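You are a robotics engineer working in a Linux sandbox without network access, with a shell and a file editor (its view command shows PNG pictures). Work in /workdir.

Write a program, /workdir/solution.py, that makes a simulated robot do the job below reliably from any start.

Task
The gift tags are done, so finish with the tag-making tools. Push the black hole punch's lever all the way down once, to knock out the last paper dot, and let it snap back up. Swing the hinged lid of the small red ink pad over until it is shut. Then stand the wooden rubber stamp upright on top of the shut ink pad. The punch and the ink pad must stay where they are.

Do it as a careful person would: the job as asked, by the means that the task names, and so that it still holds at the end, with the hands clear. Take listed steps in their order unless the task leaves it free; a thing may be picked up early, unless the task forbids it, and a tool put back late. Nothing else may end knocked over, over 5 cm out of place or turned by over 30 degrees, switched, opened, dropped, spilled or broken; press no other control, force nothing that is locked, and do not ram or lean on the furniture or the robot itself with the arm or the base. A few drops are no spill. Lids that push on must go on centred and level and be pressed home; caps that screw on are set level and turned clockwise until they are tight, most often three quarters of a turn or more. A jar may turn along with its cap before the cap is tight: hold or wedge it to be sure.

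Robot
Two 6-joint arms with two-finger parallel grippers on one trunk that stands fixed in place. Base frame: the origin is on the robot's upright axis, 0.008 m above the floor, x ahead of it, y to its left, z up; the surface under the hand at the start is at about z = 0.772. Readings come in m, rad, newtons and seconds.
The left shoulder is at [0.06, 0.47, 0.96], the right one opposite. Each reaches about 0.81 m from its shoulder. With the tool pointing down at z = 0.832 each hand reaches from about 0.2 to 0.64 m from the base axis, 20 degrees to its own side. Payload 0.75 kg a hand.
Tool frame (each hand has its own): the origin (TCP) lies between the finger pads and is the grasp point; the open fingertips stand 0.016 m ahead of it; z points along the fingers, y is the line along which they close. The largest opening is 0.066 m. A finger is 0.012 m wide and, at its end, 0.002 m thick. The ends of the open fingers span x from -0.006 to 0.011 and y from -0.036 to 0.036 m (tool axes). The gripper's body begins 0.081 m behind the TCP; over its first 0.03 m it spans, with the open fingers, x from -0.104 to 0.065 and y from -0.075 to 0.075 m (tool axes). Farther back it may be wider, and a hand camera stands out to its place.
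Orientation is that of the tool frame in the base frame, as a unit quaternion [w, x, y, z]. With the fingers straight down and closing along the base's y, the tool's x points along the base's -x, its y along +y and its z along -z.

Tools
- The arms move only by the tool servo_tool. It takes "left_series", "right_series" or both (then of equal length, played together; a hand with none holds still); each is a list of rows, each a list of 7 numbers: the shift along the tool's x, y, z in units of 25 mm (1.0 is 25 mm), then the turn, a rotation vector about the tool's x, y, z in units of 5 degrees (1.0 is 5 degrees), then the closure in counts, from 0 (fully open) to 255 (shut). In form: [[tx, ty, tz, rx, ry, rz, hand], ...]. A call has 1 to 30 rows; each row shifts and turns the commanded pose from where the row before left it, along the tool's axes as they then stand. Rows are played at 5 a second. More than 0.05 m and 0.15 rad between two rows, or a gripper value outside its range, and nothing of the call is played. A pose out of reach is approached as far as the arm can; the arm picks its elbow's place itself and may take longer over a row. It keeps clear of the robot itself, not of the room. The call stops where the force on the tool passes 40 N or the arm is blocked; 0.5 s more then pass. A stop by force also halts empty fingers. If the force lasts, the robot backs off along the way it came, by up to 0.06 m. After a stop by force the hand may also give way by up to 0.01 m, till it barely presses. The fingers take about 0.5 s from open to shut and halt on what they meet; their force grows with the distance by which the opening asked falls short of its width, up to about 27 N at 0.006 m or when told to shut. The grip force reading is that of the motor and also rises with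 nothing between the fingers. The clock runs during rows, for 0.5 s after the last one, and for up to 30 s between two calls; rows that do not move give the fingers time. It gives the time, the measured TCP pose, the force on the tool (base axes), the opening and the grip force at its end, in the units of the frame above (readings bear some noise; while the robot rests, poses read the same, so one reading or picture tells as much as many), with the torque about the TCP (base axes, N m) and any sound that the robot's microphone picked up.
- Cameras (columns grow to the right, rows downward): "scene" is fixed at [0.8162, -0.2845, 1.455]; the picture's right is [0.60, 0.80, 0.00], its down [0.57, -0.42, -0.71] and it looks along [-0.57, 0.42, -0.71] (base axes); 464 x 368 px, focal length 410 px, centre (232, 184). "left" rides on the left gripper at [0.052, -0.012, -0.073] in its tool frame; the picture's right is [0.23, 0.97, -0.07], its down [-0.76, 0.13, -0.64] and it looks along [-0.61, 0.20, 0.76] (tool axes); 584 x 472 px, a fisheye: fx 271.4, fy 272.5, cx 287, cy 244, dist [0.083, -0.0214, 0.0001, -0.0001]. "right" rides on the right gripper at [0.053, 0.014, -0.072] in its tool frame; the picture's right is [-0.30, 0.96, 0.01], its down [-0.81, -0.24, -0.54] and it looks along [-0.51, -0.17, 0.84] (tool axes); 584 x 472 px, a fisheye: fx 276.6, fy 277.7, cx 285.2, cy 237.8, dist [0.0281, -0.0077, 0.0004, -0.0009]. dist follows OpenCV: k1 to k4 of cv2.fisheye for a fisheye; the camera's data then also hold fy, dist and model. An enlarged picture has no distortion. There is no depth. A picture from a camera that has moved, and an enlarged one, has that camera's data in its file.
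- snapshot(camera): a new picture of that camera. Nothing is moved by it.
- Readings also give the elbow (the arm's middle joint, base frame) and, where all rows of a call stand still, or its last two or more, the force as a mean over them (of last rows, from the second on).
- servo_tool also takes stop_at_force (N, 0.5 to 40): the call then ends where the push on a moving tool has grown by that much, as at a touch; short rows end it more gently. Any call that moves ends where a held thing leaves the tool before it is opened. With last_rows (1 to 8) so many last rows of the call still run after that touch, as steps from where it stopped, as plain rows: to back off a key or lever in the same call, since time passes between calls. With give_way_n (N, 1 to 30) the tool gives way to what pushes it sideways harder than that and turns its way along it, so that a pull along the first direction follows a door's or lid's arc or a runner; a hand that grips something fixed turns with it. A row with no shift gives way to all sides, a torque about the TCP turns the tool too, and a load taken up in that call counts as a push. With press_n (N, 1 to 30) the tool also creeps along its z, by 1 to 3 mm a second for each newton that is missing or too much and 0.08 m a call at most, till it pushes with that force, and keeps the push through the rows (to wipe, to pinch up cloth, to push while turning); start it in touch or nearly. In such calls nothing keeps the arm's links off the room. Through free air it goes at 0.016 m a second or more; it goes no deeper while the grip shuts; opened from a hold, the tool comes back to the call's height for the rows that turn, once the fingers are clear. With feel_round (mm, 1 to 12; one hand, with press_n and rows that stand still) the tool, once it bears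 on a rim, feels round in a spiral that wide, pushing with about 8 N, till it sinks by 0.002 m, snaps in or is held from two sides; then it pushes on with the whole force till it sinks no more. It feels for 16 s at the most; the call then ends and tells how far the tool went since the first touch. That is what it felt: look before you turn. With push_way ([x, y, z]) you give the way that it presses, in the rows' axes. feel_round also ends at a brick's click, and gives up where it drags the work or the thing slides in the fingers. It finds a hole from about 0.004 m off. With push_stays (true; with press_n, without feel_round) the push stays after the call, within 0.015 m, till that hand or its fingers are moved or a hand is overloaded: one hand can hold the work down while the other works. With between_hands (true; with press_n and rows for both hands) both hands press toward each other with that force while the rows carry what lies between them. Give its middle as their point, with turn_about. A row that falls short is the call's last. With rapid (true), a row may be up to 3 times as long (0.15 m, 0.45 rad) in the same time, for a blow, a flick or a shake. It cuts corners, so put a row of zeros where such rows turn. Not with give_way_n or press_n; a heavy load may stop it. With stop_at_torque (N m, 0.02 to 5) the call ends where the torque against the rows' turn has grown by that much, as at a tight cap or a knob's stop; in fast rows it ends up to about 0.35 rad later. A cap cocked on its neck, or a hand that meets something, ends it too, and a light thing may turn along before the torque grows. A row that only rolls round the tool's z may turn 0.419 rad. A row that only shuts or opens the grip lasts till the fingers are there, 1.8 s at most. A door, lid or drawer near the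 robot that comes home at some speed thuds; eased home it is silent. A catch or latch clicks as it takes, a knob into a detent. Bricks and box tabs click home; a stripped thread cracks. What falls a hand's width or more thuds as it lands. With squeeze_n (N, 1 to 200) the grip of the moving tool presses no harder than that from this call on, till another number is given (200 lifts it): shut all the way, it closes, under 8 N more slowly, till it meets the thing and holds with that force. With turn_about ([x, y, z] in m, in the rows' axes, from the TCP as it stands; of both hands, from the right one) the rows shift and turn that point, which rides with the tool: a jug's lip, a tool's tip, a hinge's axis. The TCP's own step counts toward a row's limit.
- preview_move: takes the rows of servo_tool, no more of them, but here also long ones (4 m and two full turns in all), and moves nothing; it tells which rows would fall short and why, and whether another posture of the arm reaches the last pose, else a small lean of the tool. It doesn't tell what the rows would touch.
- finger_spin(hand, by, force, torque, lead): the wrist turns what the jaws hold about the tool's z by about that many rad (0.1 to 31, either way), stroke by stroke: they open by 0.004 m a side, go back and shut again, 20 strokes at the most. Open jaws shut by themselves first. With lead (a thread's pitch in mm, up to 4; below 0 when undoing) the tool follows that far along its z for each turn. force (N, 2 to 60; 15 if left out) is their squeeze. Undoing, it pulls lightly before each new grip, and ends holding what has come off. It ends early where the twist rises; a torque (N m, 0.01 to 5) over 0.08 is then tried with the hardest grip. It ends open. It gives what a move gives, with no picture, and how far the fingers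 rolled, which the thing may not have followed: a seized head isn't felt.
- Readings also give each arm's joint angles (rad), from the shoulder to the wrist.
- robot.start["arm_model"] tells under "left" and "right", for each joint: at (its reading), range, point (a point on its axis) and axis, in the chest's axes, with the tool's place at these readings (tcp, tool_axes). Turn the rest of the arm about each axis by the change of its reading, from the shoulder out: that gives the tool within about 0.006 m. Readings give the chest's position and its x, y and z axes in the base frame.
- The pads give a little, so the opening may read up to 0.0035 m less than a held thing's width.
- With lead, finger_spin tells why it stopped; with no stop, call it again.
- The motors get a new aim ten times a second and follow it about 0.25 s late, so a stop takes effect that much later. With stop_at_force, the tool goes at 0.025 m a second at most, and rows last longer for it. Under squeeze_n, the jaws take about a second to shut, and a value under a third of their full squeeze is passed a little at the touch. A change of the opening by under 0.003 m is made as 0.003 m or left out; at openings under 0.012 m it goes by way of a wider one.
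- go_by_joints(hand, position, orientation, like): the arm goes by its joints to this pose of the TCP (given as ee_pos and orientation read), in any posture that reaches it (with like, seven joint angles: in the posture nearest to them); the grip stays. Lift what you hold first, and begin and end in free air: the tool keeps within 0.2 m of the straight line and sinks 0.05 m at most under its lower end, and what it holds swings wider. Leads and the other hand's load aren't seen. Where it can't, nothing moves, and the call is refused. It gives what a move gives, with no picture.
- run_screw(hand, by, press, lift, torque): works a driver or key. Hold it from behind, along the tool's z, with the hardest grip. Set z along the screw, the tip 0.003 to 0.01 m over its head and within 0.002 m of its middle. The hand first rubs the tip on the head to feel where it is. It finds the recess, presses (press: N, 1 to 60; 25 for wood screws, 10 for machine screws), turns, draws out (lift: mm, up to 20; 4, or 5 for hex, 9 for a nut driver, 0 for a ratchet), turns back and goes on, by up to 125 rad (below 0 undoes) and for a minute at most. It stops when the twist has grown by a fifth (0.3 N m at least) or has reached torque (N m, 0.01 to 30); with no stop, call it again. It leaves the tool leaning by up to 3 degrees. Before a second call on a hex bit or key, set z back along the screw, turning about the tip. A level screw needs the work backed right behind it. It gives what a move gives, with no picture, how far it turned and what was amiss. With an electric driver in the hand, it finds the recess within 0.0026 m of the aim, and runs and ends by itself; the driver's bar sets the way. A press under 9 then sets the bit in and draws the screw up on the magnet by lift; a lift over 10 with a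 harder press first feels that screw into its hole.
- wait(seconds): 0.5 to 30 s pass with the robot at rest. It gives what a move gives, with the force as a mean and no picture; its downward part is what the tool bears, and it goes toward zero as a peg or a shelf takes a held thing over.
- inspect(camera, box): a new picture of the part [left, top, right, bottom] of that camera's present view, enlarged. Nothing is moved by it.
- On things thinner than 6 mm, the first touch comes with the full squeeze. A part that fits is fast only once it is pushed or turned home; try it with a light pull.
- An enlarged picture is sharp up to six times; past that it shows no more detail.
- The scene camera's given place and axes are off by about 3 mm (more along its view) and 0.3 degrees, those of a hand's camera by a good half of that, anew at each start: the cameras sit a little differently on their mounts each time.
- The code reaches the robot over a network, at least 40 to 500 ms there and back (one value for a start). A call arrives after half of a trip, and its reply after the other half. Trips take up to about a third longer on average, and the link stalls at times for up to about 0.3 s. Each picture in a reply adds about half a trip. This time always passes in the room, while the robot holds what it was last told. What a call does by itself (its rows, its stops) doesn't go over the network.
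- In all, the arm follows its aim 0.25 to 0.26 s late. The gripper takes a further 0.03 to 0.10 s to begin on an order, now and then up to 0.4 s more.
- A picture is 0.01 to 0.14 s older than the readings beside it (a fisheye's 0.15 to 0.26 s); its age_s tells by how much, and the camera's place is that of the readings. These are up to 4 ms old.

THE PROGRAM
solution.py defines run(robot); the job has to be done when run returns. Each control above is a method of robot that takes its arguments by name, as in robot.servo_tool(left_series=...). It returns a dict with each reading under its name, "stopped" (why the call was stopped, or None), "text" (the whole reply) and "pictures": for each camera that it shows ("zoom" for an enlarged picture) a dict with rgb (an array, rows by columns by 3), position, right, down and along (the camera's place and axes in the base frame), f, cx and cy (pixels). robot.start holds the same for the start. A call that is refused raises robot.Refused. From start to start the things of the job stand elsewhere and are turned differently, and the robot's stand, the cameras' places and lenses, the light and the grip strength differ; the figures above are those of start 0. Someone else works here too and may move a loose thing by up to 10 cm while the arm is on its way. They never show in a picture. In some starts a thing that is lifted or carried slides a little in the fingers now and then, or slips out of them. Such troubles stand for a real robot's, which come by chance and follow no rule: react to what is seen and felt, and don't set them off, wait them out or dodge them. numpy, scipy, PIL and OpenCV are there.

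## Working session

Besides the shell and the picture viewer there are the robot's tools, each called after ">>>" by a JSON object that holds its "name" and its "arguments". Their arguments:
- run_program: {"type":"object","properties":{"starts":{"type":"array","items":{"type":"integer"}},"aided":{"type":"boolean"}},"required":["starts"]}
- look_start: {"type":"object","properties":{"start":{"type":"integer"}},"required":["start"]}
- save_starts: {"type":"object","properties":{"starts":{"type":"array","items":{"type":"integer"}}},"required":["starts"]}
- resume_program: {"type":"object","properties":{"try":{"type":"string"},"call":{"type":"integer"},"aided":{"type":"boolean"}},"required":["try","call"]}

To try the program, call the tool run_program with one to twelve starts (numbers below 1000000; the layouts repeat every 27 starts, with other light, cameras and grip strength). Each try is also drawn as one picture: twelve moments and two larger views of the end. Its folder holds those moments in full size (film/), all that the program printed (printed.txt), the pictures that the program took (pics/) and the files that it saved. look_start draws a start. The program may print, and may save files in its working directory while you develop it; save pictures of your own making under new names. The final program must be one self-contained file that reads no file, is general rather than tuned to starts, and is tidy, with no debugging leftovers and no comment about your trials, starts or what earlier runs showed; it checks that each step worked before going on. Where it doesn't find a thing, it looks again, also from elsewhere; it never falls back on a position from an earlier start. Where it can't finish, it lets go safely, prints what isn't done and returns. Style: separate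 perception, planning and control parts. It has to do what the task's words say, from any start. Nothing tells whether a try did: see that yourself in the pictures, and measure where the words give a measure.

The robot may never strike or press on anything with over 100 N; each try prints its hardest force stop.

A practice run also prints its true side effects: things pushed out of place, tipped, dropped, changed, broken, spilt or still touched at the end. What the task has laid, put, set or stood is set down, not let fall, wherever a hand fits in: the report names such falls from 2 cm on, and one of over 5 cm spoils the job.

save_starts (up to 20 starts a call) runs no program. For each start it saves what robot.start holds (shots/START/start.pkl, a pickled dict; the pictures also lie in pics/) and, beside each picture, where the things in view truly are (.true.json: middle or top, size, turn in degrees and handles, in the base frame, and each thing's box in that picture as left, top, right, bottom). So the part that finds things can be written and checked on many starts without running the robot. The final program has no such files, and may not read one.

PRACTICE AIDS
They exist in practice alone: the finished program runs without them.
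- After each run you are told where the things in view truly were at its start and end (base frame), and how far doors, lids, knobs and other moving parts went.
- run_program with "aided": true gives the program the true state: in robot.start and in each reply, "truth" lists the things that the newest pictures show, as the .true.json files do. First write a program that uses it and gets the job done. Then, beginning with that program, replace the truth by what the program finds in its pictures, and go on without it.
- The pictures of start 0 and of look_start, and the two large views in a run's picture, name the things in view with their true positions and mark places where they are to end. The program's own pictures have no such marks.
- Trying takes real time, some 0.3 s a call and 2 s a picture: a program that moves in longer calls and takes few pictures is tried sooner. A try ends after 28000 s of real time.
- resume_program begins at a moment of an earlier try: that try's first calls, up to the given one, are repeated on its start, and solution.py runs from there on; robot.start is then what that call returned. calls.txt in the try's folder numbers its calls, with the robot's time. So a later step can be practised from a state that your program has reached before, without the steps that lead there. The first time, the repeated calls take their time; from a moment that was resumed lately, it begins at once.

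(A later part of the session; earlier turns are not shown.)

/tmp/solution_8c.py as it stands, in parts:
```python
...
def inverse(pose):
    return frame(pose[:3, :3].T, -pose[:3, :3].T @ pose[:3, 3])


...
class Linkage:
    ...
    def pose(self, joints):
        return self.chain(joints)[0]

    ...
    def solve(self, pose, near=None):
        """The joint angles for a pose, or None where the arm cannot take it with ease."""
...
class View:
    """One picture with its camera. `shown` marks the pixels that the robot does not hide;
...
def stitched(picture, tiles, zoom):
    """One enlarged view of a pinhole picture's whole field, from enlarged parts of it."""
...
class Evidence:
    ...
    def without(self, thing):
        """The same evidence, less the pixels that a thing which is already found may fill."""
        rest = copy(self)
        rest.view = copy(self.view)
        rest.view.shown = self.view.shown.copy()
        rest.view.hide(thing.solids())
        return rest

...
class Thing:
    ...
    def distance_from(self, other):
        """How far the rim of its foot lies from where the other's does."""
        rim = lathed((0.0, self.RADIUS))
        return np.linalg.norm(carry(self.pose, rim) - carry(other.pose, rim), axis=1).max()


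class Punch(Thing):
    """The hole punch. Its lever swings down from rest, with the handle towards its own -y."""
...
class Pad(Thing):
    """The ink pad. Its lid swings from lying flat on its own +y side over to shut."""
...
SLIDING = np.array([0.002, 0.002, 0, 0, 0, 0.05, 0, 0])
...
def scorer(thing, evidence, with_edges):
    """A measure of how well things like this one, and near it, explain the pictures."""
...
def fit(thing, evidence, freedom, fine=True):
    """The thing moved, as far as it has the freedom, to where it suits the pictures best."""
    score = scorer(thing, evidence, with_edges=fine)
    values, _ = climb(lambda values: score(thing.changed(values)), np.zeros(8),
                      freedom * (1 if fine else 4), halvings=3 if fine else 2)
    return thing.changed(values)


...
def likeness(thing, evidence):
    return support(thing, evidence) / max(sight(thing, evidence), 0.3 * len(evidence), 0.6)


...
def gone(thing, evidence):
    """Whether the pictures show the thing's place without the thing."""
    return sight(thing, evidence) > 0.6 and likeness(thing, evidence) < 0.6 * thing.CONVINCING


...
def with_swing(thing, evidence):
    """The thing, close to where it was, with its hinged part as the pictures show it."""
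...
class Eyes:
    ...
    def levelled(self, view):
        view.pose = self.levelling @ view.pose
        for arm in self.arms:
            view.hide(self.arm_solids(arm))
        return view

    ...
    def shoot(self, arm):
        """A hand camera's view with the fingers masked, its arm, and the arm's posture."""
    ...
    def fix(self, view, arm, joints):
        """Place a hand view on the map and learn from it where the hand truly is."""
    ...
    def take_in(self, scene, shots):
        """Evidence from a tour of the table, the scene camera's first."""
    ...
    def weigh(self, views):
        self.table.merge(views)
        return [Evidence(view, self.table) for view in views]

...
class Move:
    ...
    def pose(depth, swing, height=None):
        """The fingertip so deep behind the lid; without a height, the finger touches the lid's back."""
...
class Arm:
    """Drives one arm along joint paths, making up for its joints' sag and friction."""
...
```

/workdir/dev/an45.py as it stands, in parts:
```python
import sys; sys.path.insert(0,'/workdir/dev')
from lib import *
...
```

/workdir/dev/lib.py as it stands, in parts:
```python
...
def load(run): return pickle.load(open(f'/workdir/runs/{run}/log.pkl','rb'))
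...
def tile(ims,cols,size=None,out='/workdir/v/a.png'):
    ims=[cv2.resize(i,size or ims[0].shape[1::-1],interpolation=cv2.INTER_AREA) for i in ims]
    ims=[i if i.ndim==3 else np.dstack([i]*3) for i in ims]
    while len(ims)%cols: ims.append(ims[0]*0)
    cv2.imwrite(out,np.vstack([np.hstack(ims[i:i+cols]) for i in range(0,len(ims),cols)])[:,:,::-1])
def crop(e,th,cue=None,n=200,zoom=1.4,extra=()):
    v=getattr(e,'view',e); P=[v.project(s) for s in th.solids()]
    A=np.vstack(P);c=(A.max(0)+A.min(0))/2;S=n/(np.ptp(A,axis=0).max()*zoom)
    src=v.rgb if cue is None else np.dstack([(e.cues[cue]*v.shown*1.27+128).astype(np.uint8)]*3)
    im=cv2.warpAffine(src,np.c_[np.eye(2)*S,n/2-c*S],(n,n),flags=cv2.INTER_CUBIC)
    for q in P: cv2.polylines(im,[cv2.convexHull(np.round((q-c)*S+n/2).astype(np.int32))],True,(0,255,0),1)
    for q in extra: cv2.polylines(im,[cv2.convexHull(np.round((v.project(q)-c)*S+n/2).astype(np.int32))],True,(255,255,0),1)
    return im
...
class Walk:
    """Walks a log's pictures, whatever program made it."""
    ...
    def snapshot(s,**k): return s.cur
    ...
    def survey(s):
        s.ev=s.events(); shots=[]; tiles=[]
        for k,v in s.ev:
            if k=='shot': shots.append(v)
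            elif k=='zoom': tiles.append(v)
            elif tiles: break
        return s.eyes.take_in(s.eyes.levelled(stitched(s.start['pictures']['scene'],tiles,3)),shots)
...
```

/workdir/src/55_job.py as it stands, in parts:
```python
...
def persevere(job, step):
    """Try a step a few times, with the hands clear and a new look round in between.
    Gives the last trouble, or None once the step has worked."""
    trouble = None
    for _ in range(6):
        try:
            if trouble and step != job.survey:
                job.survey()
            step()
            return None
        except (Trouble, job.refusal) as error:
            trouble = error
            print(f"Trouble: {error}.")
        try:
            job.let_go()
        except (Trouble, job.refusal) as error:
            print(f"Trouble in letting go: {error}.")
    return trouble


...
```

```bash
cd /workdir && python dev/tl.py 058_start2715 56 82 && sed -n '60,72p;107,121p;169,190p' runs/057_start2715/calls.txt | awk '{printf "%s:%s%s ",$1,$2,substr($4,1,2)}'; cat > solution.py <<'P'
import numpy as np, cv2
def run(robot):
    r = robot.start
    print({k: r[k] for k in r if k.startswith('left') and 'elbow' not in k and 'joint' not in k})
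    a = robot.inspect(camera='left', box=[90, 60, 450, 340])['pictures']['zoom']['rgb']
    p = robot.snapshot(camera='scene')['pictures']['scene']
    d = np.array([0.49, 0.08, 0.80]) - p['position']; u, v = p['cx'] + p['f'] * d @ p['right'] / (d @ p['along']), p['cy'] + p['f'] * d @ p['down'] / (d @ p['along'])
    b = robot.inspect(camera='scene', box=[int(u - 38), int(v - 30), int(u + 38), int(v + 30)])['pictures']['zoom']['rgb']
    cv2.imwrite('pair.png', np.hstack([cv2.resize(np.array(x, np.uint8), (500, 390)) for x in (a, b)])[:, :, ::-1])
P
```

```text
56 t104 l n10 z822.9 F[-1  0  4] w57    short [ 0.74 -0.04  0.2 ] push 0
57 snapshot left
58 inspect scene   fix 70   ('last', 'k pad', np.float64(0.3))
59 t106 l n4 z822.9 F[-1  1  5] w57    short [ 0.48 -0.08  0.24] push 0
60 t108 l n8 z810.5 F[ 4 -4  5] w57    short [ 0.26 -0.03 -1.34] push 0
61 t110 l n3 z810.1 F[ 0 -1  6] w51 
62 t116 l n30 z818.0 F[-9  9  5] w51 
63 t118 l n5 z818.4 F[-16  18   4] w51    short [0.83 0.14 0.58] push 4
64 t119 l n4 z818.6 F[-18  20   1] w51    short [0.93 0.24 0.38] push 0
65 t121 l n3 z819.5 F[-5  6 -1] w57 
66 t126 l n20 z837.5 F[ 18 -17  -6] w57    short [-0.94  2.97 -6.04] push 0
67 t127 l n4 z830.9 F[-1  1  3] w57    short [ 2.76 -1.83  0.56] push 0
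68 t128 l n4 z829.3 F[-11  11   3] w57    short [ 1.76 -3.23  2.16] push 0
69 t130 l n4 z830.0 F[-17  17   2] w57    short [ 0.56 -0.23  1.46] push 0
70 snapshot left
71 inspect scene   fix 57
72 t133 l n9 z873.4 F[ 0  1 -9] w57    short [ 1.65 -0.15 -1.08] push 0
73 t134 l n3 z875.3 F[-2  3 -8] w66 
74 snapshot left
75 inspect scene   fix 132
== pinch_lid
76 t145 l n25 z912.9 F[-20   7   0] w66    short [-0.09  0.63 -1.21] push 0
77 snapshot left
78 inspect scene   fix 258
79 inspect scene
== plan ink pad [('left', np.float64(-1.63)), ('right', np.float64(-2.29))]
80 t149 r n3 z1038.8 F[8 6 1] w0 
81 t153 r n20 z867.3 F[-12 -10   6] w0    short [ 0.28 -0.05 -0.03] push 0
82 snapshot right   fix 57
60:113.7se 61:115.1se 62:116.5se 63:117.8se 64:119.2se 65:121.4se 66:122.8se 67:124.1se 68:125.5se 69:126.9se 70:129.8se 71:134.2se 72:136.4se 107:204.9se 108:206.3se 109:208.4se 110:209.8se 111:216.4se 112:218.0se 113:219.3se 114:221.5se 115:226.1se 116:227.5se 117:228.8se 118:228.9sn 119:229.0in 120:232.0se 121:233.3se 169:328.7se 170:330.0se 171:331.4se 172:332.8se 173:334.1se 174:338.5se 175:338.6sn 176:338.7in 177:341.2se 178:345.8se 179:347.6se 180:353.0se 181:354.3se 182:356.9se 183:361.7se 184:363.2se 185:369.9se 186:373.2se 187:374.6se 188:376.0se 189:377.3se 190:378.7se 
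```

>>> {"name": "resume_program", "arguments": {"try": "057_start2715", "call": 69}}

```text
start 2715: the program ran to its end; ended at 127 s after 3 calls; force stops 0; side effects: ink pad is still touched; picture: runs/059_start2715/film.png
truly, at the start (base frame, m): hole punch lever middle [0.449, 0.196, 0.842], turned to -0.0 degrees (shut 0.0, open 16.0); ink pad lid middle [0.505, 0.099, 0.798], turned to -0.0 degrees (shut 0.0, open 180.0); rubber stamp middle [0.574, -0.225, 0.827], turned -103.0 degrees; red ink pad middle [0.473, 0.052, 0.796], turned -35.0 degrees; fox card middle [0.585, -0.081, 0.788], turned -13.0 degrees; hole punch middle [0.459, 0.197, 0.805], turned -84.0 degrees; paper hat cutout middle [0.637, -0.017, 0.788], turned 121.0 degrees; frosted paper sprig middle [0.667, -0.08, 0.788], turned 52.0 degrees; plywood sledge shape middle [0.664, 0.012, 0.79], turned 76.0 degrees; paper poinsettia middle [0.667, 0.015, 0.788], turned 69.0 degrees; paper deer cutout middle [0.692, -0.096, 0.789], turned 30.0 degrees; paper baubles cutout middle [0.683, -0.021, 0.789], turned -124.0 degrees; foam tape roll middle [0.645, 0.077, 0.792], turned -84.0 degrees; paper poinsettia middle [0.682, 0.032, 0.788], turned -8.0 degrees; paper snowball cutout middle [0.701, -0.008, 0.788], turned 18.0 degrees; paper leaf middle [0.713, -0.049, 0.788], turned -29.0 degrees
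truly, at the end (base frame, m): hole punch lever middle [0.449, 0.196, 0.842], turned to -0.0 degrees (shut 0.0, open 16.0); ink pad lid middle [0.506, 0.098, 0.798], turned to -0.0 degrees (shut 0.0, open 180.0); rubber stamp middle [0.574, -0.225, 0.827], turned -103.0 degrees; red ink pad middle [0.474, 0.052, 0.796], turned -35.0 degrees; hole punch middle [0.459, 0.197, 0.805], turned -84.0 degrees; foam tape roll middle [0.645, 0.077, 0.792], turned -84.0 degrees; paper hat cutout middle [0.637, -0.017, 0.788], turned 121.0 degrees; paper poinsettia middle [0.667, 0.015, 0.788], turned 69.0 degrees; plywood sledge shape middle [0.664, 0.012, 0.79], turned 76.0 degrees; greeting card middle [0.617, 0.244, 0.788], turned -29.0 degrees; paper poinsettia middle [0.682, 0.032, 0.788], turned -8.0 degrees; fox card middle [0.585, -0.081, 0.788], turned -13.0 degrees; paper baubles cutout middle [0.683, -0.021, 0.789], turned -124.0 degrees; paper poinsettia middle [0.698, 0.013, 0.788], turned 5.0 degrees; paper snowball cutout middle [0.701, -0.008, 0.788], turned 18.0 degrees; small paper poinsettia middle [0.711, -0.006, 0.789], turned 94.0 degrees
truly, parts that move: hole punch lever turns from 0 (shut) to 16 (open) degrees: -0 at the start, -0 to 16 on the way, -0 at the end; ink pad lid turns from 0 (shut) to 180 (open) degrees: -0 at the start, -0 to -0 on the way, -0 at the end
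{'left_ee_pos': [0.5082, 0.0978, 0.8132], 'left_orientation': [0.072, 0.281, 0.954, -0.08], 'left_force': [-8.0, 5.8, 12.2], 'left_mean force': [-8.0, 5.6, 12.68], 'left_torque': [-0.49, 0.15, -0.03], 'left_grip_width': 0.0573, 'left_finger_force': 0.8}
```

>>> {"name": "resume_program", "arguments": {"try": "057_start2715", "call": 112}}

```text
start 2715: the program ran to its end; ended at 218 s after 3 calls; force stops 0; side effects: ink pad lid is still touched; picture: runs/060_start2715/film.png
truly, at the start (base frame, m): hole punch lever middle [0.449, 0.196, 0.842], turned to -0.0 degrees (shut 0.0, open 16.0); ink pad lid middle [0.505, 0.099, 0.798], turned to -0.0 degrees (shut 0.0, open 180.0); rubber stamp middle [0.574, -0.225, 0.827], turned -103.0 degrees; red ink pad middle [0.473, 0.052, 0.796], turned -35.0 degrees; fox card middle [0.585, -0.081, 0.788], turned -13.0 degrees; hole punch middle [0.459, 0.197, 0.805], turned -84.0 degrees; paper hat cutout middle [0.637, -0.017, 0.788], turned 121.0 degrees; frosted paper sprig middle [0.667, -0.08, 0.788], turned 52.0 degrees; plywood sledge shape middle [0.664, 0.012, 0.79], turned 76.0 degrees; paper poinsettia middle [0.667, 0.015, 0.788], turned 69.0 degrees; paper deer cutout middle [0.692, -0.096, 0.789], turned 30.0 degrees; paper baubles cutout middle [0.683, -0.021, 0.789], turned -124.0 degrees; foam tape roll middle [0.645, 0.077, 0.792], turned -84.0 degrees; paper poinsettia middle [0.682, 0.032, 0.788], turned -8.0 degrees; paper snowball cutout middle [0.701, -0.008, 0.788], turned 18.0 degrees; paper leaf middle [0.713, -0.049, 0.788], turned -29.0 degrees
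truly, at the end (base frame, m): hole punch lever middle [0.449, 0.196, 0.842], turned to -0.0 degrees (shut 0.0, open 16.0); ink pad lid middle [0.505, 0.1, 0.808], turned to 20.0 degrees (shut 0.0, open 180.0); rubber stamp middle [0.574, -0.225, 0.827], turned -103.0 degrees; red ink pad middle [0.473, 0.054, 0.796], turned -35.0 degrees; hole punch middle [0.459, 0.197, 0.805], turned -84.0 degrees; foam tape roll middle [0.645, 0.077, 0.792], turned -84.0 degrees; paper hat cutout middle [0.637, -0.017, 0.788], turned 121.0 degrees; paper poinsettia middle [0.667, 0.015, 0.788], turned 69.0 degrees; plywood sledge shape middle [0.664, 0.012, 0.79], turned 76.0 degrees; greeting card middle [0.617, 0.244, 0.788], turned -29.0 degrees; paper poinsettia middle [0.682, 0.032, 0.788], turned -8.0 degrees; fox card middle [0.585, -0.081, 0.788], turned -13.0 degrees; paper baubles cutout middle [0.683, -0.021, 0.789], turned -124.0 degrees; paper poinsettia middle [0.698, 0.013, 0.788], turned 5.0 degrees; paper snowball cutout middle [0.701, -0.008, 0.788], turned 18.0 degrees; small paper poinsettia middle [0.711, -0.006, 0.789], turned 94.0 degrees
truly, parts that move: hole punch lever turns from 0 (shut) to 16 (open) degrees: -0 at the start, -0 to -0 on the way, -0 at the end; ink pad lid turns from 0 (shut) to 180 (open) degrees: -0 at the start, -0 to 20 on the way, 20 at the end
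{'left_ee_pos': [0.5024, 0.0966, 0.8172], 'left_orientation': [0.125, 0.295, 0.942, 0.099], 'left_force': [-14.7, 17.6, 3.4], 'left_torque': [-0.34, -0.1, -0.06], 'left_grip_width': 0.051, 'left_finger_force': 32.8}
```

>>> {"name": "resume_program", "arguments": {"try": "057_start2715", "call": 115}}

```text
start 2715: the program ran to its end; ended at 226 s after 3 calls; force stops 0; side effects: the hand isn't clear of ink pad lid; picture: runs/061_start2715/film.png
truly, at the start (base frame, m): hole punch lever middle [0.449, 0.196, 0.842], turned to -0.0 degrees (shut 0.0, open 16.0); ink pad lid middle [0.505, 0.099, 0.798], turned to -0.0 degrees (shut 0.0, open 180.0); rubber stamp middle [0.574, -0.225, 0.827], turned -103.0 degrees; red ink pad middle [0.473, 0.052, 0.796], turned -35.0 degrees; fox card middle [0.585, -0.081, 0.788], turned -13.0 degrees; hole punch middle [0.459, 0.197, 0.805], turned -84.0 degrees; paper hat cutout middle [0.637, -0.017, 0.788], turned 121.0 degrees; frosted paper sprig middle [0.667, -0.08, 0.788], turned 52.0 degrees; plywood sledge shape middle [0.664, 0.012, 0.79], turned 76.0 degrees; paper poinsettia middle [0.667, 0.015, 0.788], turned 69.0 degrees; paper deer cutout middle [0.692, -0.096, 0.789], turned 30.0 degrees; paper baubles cutout middle [0.683, -0.021, 0.789], turned -124.0 degrees; foam tape roll middle [0.645, 0.077, 0.792], turned -84.0 degrees; paper poinsettia middle [0.682, 0.032, 0.788], turned -8.0 degrees; paper snowball cutout middle [0.701, -0.008, 0.788], turned 18.0 degrees; paper leaf middle [0.713, -0.049, 0.788], turned -29.0 degrees
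truly, at the end (base frame, m): hole punch lever middle [0.449, 0.196, 0.842], turned to -0.0 degrees (shut 0.0, open 16.0); ink pad lid middle [0.505, 0.099, 0.806], turned to 16.6 degrees (shut 0.0, open 180.0); rubber stamp middle [0.574, -0.225, 0.827], turned -103.0 degrees; red ink pad middle [0.473, 0.053, 0.796], turned -35.0 degrees; hole punch middle [0.459, 0.197, 0.805], turned -84.0 degrees; foam tape roll middle [0.645, 0.077, 0.792], turned -84.0 degrees; paper hat cutout middle [0.637, -0.017, 0.788], turned 121.0 degrees; paper poinsettia middle [0.667, 0.015, 0.788], turned 69.0 degrees; plywood sledge shape middle [0.664, 0.012, 0.79], turned 76.0 degrees; greeting card middle [0.617, 0.244, 0.788], turned -29.0 degrees; paper poinsettia middle [0.682, 0.032, 0.788], turned -8.0 degrees; fox card middle [0.585, -0.081, 0.788], turned -13.0 degrees; paper baubles cutout middle [0.683, -0.021, 0.789], turned -124.0 degrees; paper poinsettia middle [0.698, 0.013, 0.788], turned 5.0 degrees; paper snowball cutout middle [0.701, -0.008, 0.788], turned 18.0 degrees; small paper poinsettia middle [0.711, -0.006, 0.789], turned 94.0 degrees
truly, parts that move: hole punch lever turns from 0 (shut) to 16 (open) degrees: -0 at the start, -0 to -0 on the way, -0 at the end; ink pad lid turns from 0 (shut) to 180 (open) degrees: -0 at the start, -0 to 20.1 on the way, 16.6 at the end
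{'left_ee_pos': [0.5006, 0.093, 0.8351], 'left_orientation': [0.13, 0.296, 0.941, 0.1], 'left_force': [10.3, -8.9, -7.3], 'left_torque': [-0.28, -0.14, -0.04], 'left_grip_width': 0.057, 'left_finger_force': 0.1}
```

```bash
cd /workdir && python - <<'P'
import sys; sys.path.insert(0,'dev')
from lib import *
tile([cv2.imread(f'runs/{n}_start2715/pair.png')[:,:,::-1] for n in ('059','060','061')],1)
P
```

```text
(no output)
```

View /workdir/v/a.png

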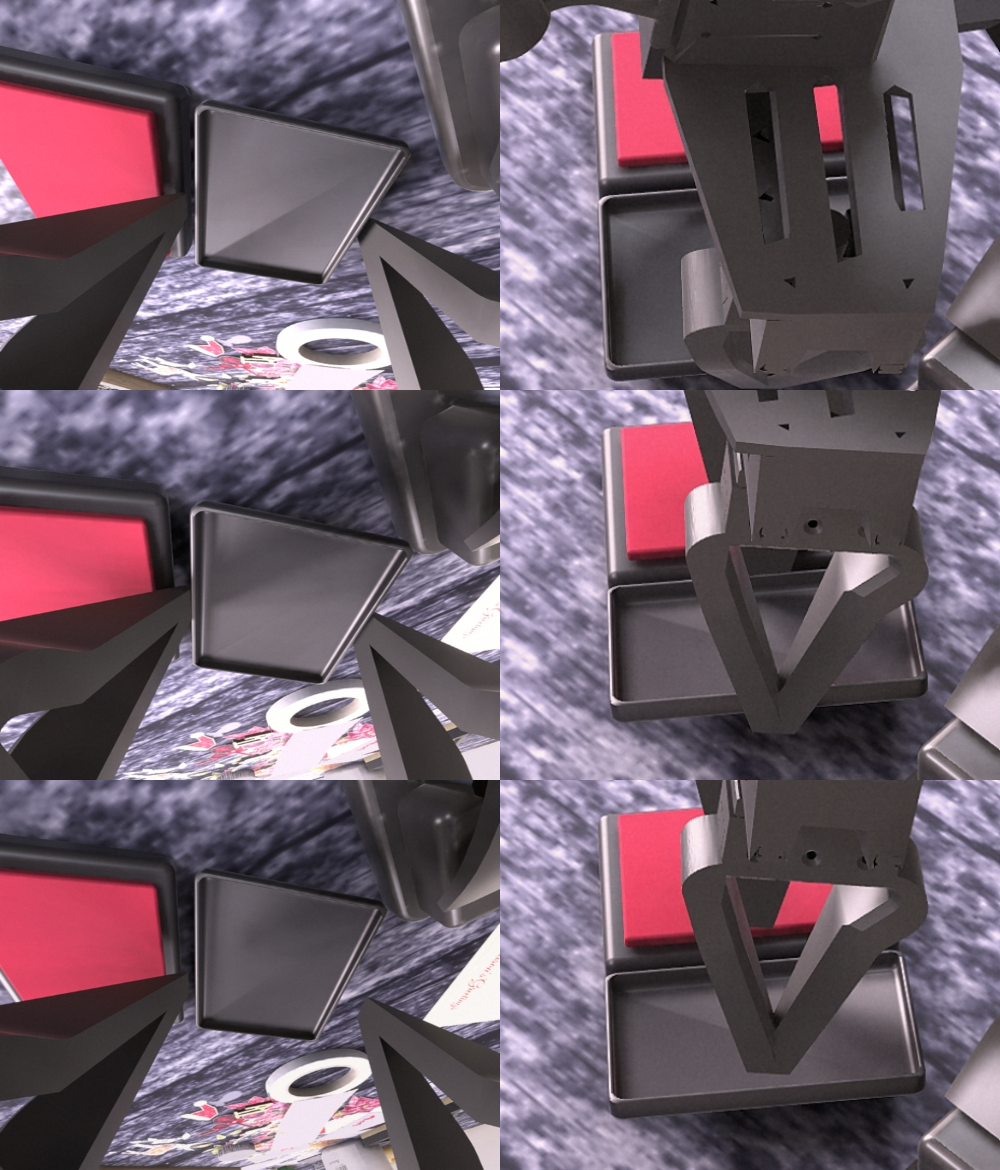

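```bash
cd /workdir && export OMP_NUM_THREADS=1 OPENBLAS_NUM_THREADS=1 && cat runs/057_start2715/pics/145_left.json | tr -d ' \n' | cut -c1-500; echo; cat > dev/an46.py <<'P'
import sys; sys.path.insert(0,'/workdir/dev')
from lib import *
w=Walk('058_start2715'); w.survey(); N=[l[1] for l in w.A if l[0]=='note']
pad=Pad(*[n for n in N if n[0]=='done'][0][2][Pad.NAME]); E=w.eyes; arm=w.job.arms[0]
def pic(n):
    d='/workdir/runs/057_start2715/pics/'; j=json.load(open(d+n+'.json')); j['rgb']=cv2.imread(d+n+'.png')[:,:,::-1]; return View(j)
def look(a,b,opening):
    v=pic(a); read=v.pose@inverse(inverse(Arm(w,'left').read_pose)@View(w.start['pictures']['left']).pose)
    arm.joints=arm.linkage.solve(read); arm.opening=opening
    j=json.load(open('/workdir/runs/057_start2715/pics/'+a+'.json')); j['rgb']=v.rgb; w.cur={'pictures':{'left':j}}
    shot=E.shoot(arm); z=E.levelled(pic(b)); print('fix',bool(E.fix(*shot))); return E.weigh([shot[0],z])
ims=[]
for a,b,o in (('070_left','071_zoom',.057),('145_left','146_zoom',.066)):
    ev=look(a,b,o); p=replace(pad,swing=0.38); s=with_swing(p,ev); print(a,s.swing,(s.place-pad.place)@pad.pose[:3,:3]*1000)
    sc=scorer(p,ev,True); sc0=scorer(p,ev,False); F=[fit(replace(pad,swing=x),ev,SLIDING) for x in np.arange(6)*0.08]
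    print([(round(float(sc(f)),3),round(float(sc0(f)),3)) for f in F])
ims=[crop(e,f,c,300) for f,c in ((F[0],None),(F[4],None),(F[4],'black')) for e in ev]
tile(ims[::2]+ims[1::2],3); pickle.dump((ev,pad),open('/tmp/ev57.pkl','wb'))
P
python dev/an46.py
```

```text
{"position":[0.4208,0.1066,0.9336],"right":[0.3368,0.9049,0.2601],"down":[0.5118,-0.408,0.7561],"along":[0.7904,-0.1215,-0.6005],"f":306.0,"cx":293.8,"cy":246.7,"fy":307.3,"dist":[0.0152,0.0012,-0.0008,-0.0003],"model":"fisheye","age_s":0.204}

fix True
070_left 0.0 [ 0.09 -0.55  0.  ]
[(0.629, 0.308), (0.648, 0.306), (0.659, 0.314), (0.608, 0.309), (0.587, 0.301), (0.571, 0.295)]
fix True
145_left 0.44 [-0.14  0.2   0.  ]
[(0.883, 0.526), (0.911, 0.536), (0.906, 0.533), (0.916, 0.528), (0.94, 0.518), (0.877, 0.511)]
```

View /workdir/v/a.png

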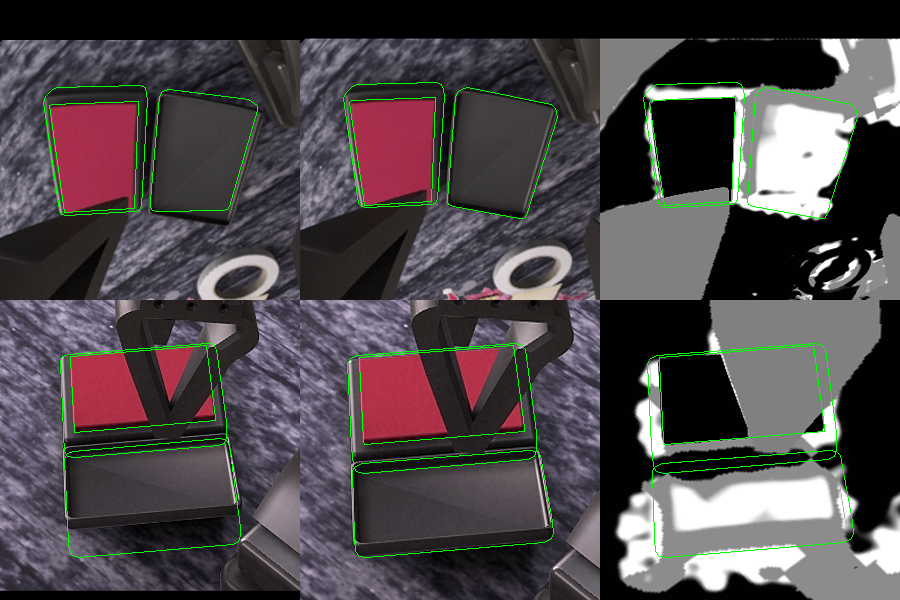

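```bash
cd /workdir && export OMP_NUM_THREADS=1 OPENBLAS_NUM_THREADS=1 && for r in runs/0{27,29,30,31,34,41,45,51,52,53,56,57}_*; do grep -h "Trouble" $r/printed.txt | grep -i "lid\|clings" | sed "s|^Trouble:|${r:5}|"; done | uniq -c; cat > dev/an47.py <<'P'
import sys; sys.path.insert(0,'/workdir/dev')
from lib import *
import os
from multiprocessing import Pool
def one(run):
    w=Walk(run); ev0=w.survey(); N=[l[1] for l in w.A if l[0]=='note']; looks=[]
    pad0=Pad(*[n for n in N if n[0]=='done'][0][2][Pad.NAME])
    for arm,ev in w.looks():
        looks=looks[-9:]+[(ev[:2],len(ev),w.opening)]
        d=[n for n in w.notes if n[:2]==('done','pinch_lid')]
        if d and len(ev)==3: break
    else: return
    pad=Pad(*d[0][2][Pad.NAME]); pre=[l for l in looks[:-1] if l[1]==3][-1]
    pickle.dump(dict(pad0=pad0,pad=pad,survey=ev0,pre=pre[0],post=looks[-2][0],next=looks[-1][0]),open(f'/tmp/lid/{run}.pkl','wb'))
if __name__=='__main__':
    os.makedirs('/tmp/lid',exist_ok=True)
    Pool(2).map(one,[r for r in sorted(os.listdir('/workdir/runs')) if r[:3] in sys.argv[1:] and os.path.exists(f'/workdir/runs/{r}/log.pkl')],1)
P
time python dev/an47.py 051 052 053 058; ls /tmp/lid | wc -l
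```

```text
      1 057_start2715 the fingers have missed the lid.
      1 057_start2715 the lid is still in its catch.
28
real	3m31.767s
user	6m50.951s
sys	0m4.688s
```

```bash
cd /workdir && export OMP_NUM_THREADS=1 OPENBLAS_NUM_THREADS=1 && cat > dev/an48.py <<'P'
import sys; sys.path.insert(0,'/workdir/dev')
from lib import *
from multiprocessing import Pool
def one(f):
    d=pickle.load(open(f,'rb')); out=[]
    for key,p in (('survey','pad0'),('pre','pad0'),('post','pad'),('next','pad')):
        ev,pad=d[key],replace(d[p],swing=0.35); sc=scorer(pad,ev,True); S=np.arange(5)*0.1
        s=np.array([sc(fit(replace(pad,swing=x),ev,SLIDING)) for x in S])
        out+=[s[2:].max()/s[0],S[s.argmax()],with_swing(pad,ev).swing]
    return out
if __name__=='__main__':
    R=np.array(Pool(2).map(one,sorted(glob.glob('/tmp/lid/*')),1))
    for i,n in enumerate(itertools.product(('survey','pre','post','next'),('ratio','grid','now'))): print(*n,*(R[:,i]*100).round().astype(int))
P
time python dev/an48.py
```

```text
survey ratio 101 100 94 98 98 95 99 98 103 95 94 98 96 99 93 100 100 106 95 94 106 98 96 101 91 95 101 100
survey grid 20 0 0 0 0 0 0 0 20 0 0 0 0 0 0 20 20 20 0 0 20 0 0 20 0 0 20 0
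survey now 21 15 0 18 0 0 0 0 18 0 0 0 0 0 0 18 16 17 0 0 23 0 0 21 0 0 16 17
pre ratio 96 97 88 96 89 94 96 94 88 93 94 86 103 90 95 94 96 106 95 99 102 96 102 94 98 104 86 97
pre grid 0 0 0 0 0 0 0 0 0 0 0 0 40 0 10 0 0 20 0 0 40 0 30 0 10 20 0 0
pre now 0 0 0 34 0 0 0 0 0 0 0 0 41 0 0 0 17 18 0 0 37 54 35 0 15 25 0 17
post ratio 110 110 112 104 129 108 102 110 110 108 105 117 110 120 114 113 109 119 116 123 109 107 116 111 107 115 116 105
post grid 30 40 40 40 40 20 10 40 30 20 30 30 40 30 30 30 20 40 20 40 40 30 30 30 40 40 40 10
post now 43 41 39 43 39 35 49 38 30 34 33 30 56 31 34 38 40 43 16 38 39 27 33 31 53 51 40 35
next ratio 115 115 114 108 126 106 104 114 111 108 113 115 110 125 118 114 121 112 122 120 109 109 111 113 112 108 115 112
next grid 40 40 40 40 40 40 40 40 40 40 40 40 40 40 40 40 40 40 40 40 30 20 40 30 40 40 30 40
next now 46 52 43 51 42 48 37 40 35 42 33 41 51 36 34 36 42 46 43 37 18 44 38 25 53 53 35 55
real	0m50.355s
user	1m35.968s
sys	0m1.651s
```

```bash
cd /workdir && export OMP_NUM_THREADS=1 OPENBLAS_NUM_THREADS=1 && ls runs/057_start2715/pics | grep png | sed -n 81,100p | tr '\n' ' '; cat > dev/an49.py <<'P'
import sys; sys.path.insert(0,'/workdir/dev')
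from lib import *
import os
w=Walk('058_start2715'); w.survey(); N=[l[1] for l in w.A if l[0]=='note']; D=[n for n in N if n[0]=='done'][0][2]
pad=Pad(*D[Pad.NAME]); punch=Punch(*D[Punch.NAME]); E=w.eyes; d='/workdir/runs/057_start2715/pics/'
L=[l for l in w.A if l[0]!='note']; R=pad.pose[:3,:3]
for i in (56,59,60): print('058',i,(np.array(L[i][2]['left_ee_pos'])-pad.place)@R*1000,L[i][2]['left_orientation'])
print('057 69',(np.array([0.5082,0.0978,0.8132])-pad.place)@R*1000)
def pic(n): j=json.load(open(d+n+'.json')); j['rgb']=cv2.imread(d+n+'.png')[:,:,::-1]; return j
def shot(n):
    side=n[4:]; arm=w.job.arms[side=='right']; j=pic(n); read=View(j).pose@inverse(inverse(Arm(w,side).read_pose)@View(w.start['pictures'][side]).pose)
    arm.joints=arm.linkage.solve(read); arm.opening=.066; w.cur={'pictures':{side:j}}; s=E.shoot(arm); arm.joints=w.job.rests[arm]
    if n[:3]=='070': print('057 58',(read[:3,3]-pad.place)@R*1000)
    return s
shot('070_left')
names=sorted(n[:-4] for n in os.listdir(d) if n.endswith('.png'))
def tour(first):
    i=[k for k,n in enumerate(names) if int(n[:3])>=first][0]; S=[shot(n) for n in names[i:i+8]]
    return E.take_in(E.levelled(stitched(w.start['pictures']['scene'],[View(pic(n)) for n in names[i+8:i+16]],3)),S)
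for first in (90,150):
    ev=[e.without(punch) for e in tour(first)]; sc=scorer(pad,ev,True); print(first,np.array([sc(fit(replace(pad,swing=x),ev,SLIDING)) for x in (0,.24,.32,.4)])*100)
ev=tour(206)
for ev in (ev,[e.without(punch) for e in ev]):
    p=with_swing(replace(pad,swing=np.pi),ev); print('moved',p.distance_from(pad)*1000,'to punch',np.linalg.norm(p.place-punch.place)*1000,p.swing,likeness(p,ev),gone(p,ev))
P
python dev/an49.py; cat > solution.py <<'P'
def run(robot):
    print(robot.start['left_ee_pos'], robot.start['left_orientation'])
P
```

```text
226_left.png 228_left.png 231_left.png 233_left.png 236_right.png 238_right.png 240_right.png 243_right.png 245_zoom.png 246_zoom.png 247_zoom.png 248_zoom.png 249_zoom.png 250_zoom.png 251_zoom.png 252_zoom.png 255_left.png 257_left.png 259_left.png 261_left.png 058 56 [ 1.54 61.46 36.51] [0.069, 0.283, 0.954, -0.077]
058 59 [ 1.54 61.46 36.51] [0.069, 0.283, 0.954, -0.077]
058 60 [ 1.73 62.58 24.11] [0.07, 0.286, 0.953, -0.079]
057 69 [ 4.36 60.76 26.81]
057 58 [ 1.79 60.06 37.2 ]
90 [79.08 75.88 74.08 72.79]
150 [61.73 64.94 66.1  64.37]
moved 289.76980583901695 to punch 320.25400075565045 3.141592653589793 0.0678338210481917 False
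moved 289.76980583901695 to punch 320.25400075565045 3.141592653589793 0.0678338210481917 False
```

>>> {"name": "resume_program", "arguments": {"try": "057_start2715", "call": 64}}

```text
start 2715: the program ran to its end; ended at 119 s after 0 calls; force stops 0; side effects: the hand isn't clear of ink pad lid; picture: runs/062_start2715/film.png
truly, at the start (base frame, m): hole punch lever middle [0.449, 0.196, 0.842], turned to -0.0 degrees (shut 0.0, open 16.0); ink pad lid middle [0.505, 0.099, 0.798], turned to -0.0 degrees (shut 0.0, open 180.0); rubber stamp middle [0.574, -0.225, 0.827], turned -103.0 degrees; red ink pad middle [0.473, 0.052, 0.796], turned -35.0 degrees; fox card middle [0.585, -0.081, 0.788], turned -13.0 degrees; hole punch middle [0.459, 0.197, 0.805], turned -84.0 degrees; paper hat cutout middle [0.637, -0.017, 0.788], turned 121.0 degrees; frosted paper sprig middle [0.667, -0.08, 0.788], turned 52.0 degrees; plywood sledge shape middle [0.664, 0.012, 0.79], turned 76.0 degrees; paper poinsettia middle [0.667, 0.015, 0.788], turned 69.0 degrees; paper deer cutout middle [0.692, -0.096, 0.789], turned 30.0 degrees; paper baubles cutout middle [0.683, -0.021, 0.789], turned -124.0 degrees; foam tape roll middle [0.645, 0.077, 0.792], turned -84.0 degrees; paper poinsettia middle [0.682, 0.032, 0.788], turned -8.0 degrees; paper snowball cutout middle [0.701, -0.008, 0.788], turned 18.0 degrees; paper leaf middle [0.713, -0.049, 0.788], turned -29.0 degrees
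truly, at the end (base frame, m): hole punch lever middle [0.449, 0.196, 0.842], turned to -0.0 degrees (shut 0.0, open 16.0); ink pad lid middle [0.505, 0.099, 0.798], turned to -0.0 degrees (shut 0.0, open 180.0); rubber stamp middle [0.574, -0.225, 0.827], turned -103.0 degrees; red ink pad middle [0.473, 0.052, 0.796], turned -35.0 degrees; hole punch middle [0.459, 0.197, 0.805], turned -84.0 degrees; foam tape roll middle [0.645, 0.077, 0.792], turned -84.0 degrees; paper hat cutout middle [0.637, -0.017, 0.788], turned 121.0 degrees; paper poinsettia middle [0.667, 0.015, 0.788], turned 69.0 degrees; plywood sledge shape middle [0.664, 0.012, 0.79], turned 76.0 degrees; greeting card middle [0.617, 0.244, 0.788], turned -29.0 degrees; paper poinsettia middle [0.682, 0.032, 0.788], turned -8.0 degrees; fox card middle [0.585, -0.081, 0.788], turned -13.0 degrees; paper baubles cutout middle [0.683, -0.021, 0.789], turned -124.0 degrees; paper poinsettia middle [0.698, 0.013, 0.788], turned 5.0 degrees; paper snowball cutout middle [0.701, -0.008, 0.788], turned 18.0 degrees; small paper poinsettia middle [0.711, -0.006, 0.789], turned 94.0 degrees
truly, parts that move: hole punch lever turns from 0 (shut) to 16 (open) degrees: -0 at the start, -0 to 16 on the way, -0 at the end; ink pad lid turns from 0 (shut) to 180 (open) degrees: -0 at the start, -0 to -0 on the way, -0 at the end
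[0.5056, 0.0987, 0.8229] [0.067, 0.284, 0.953, -0.078]
```

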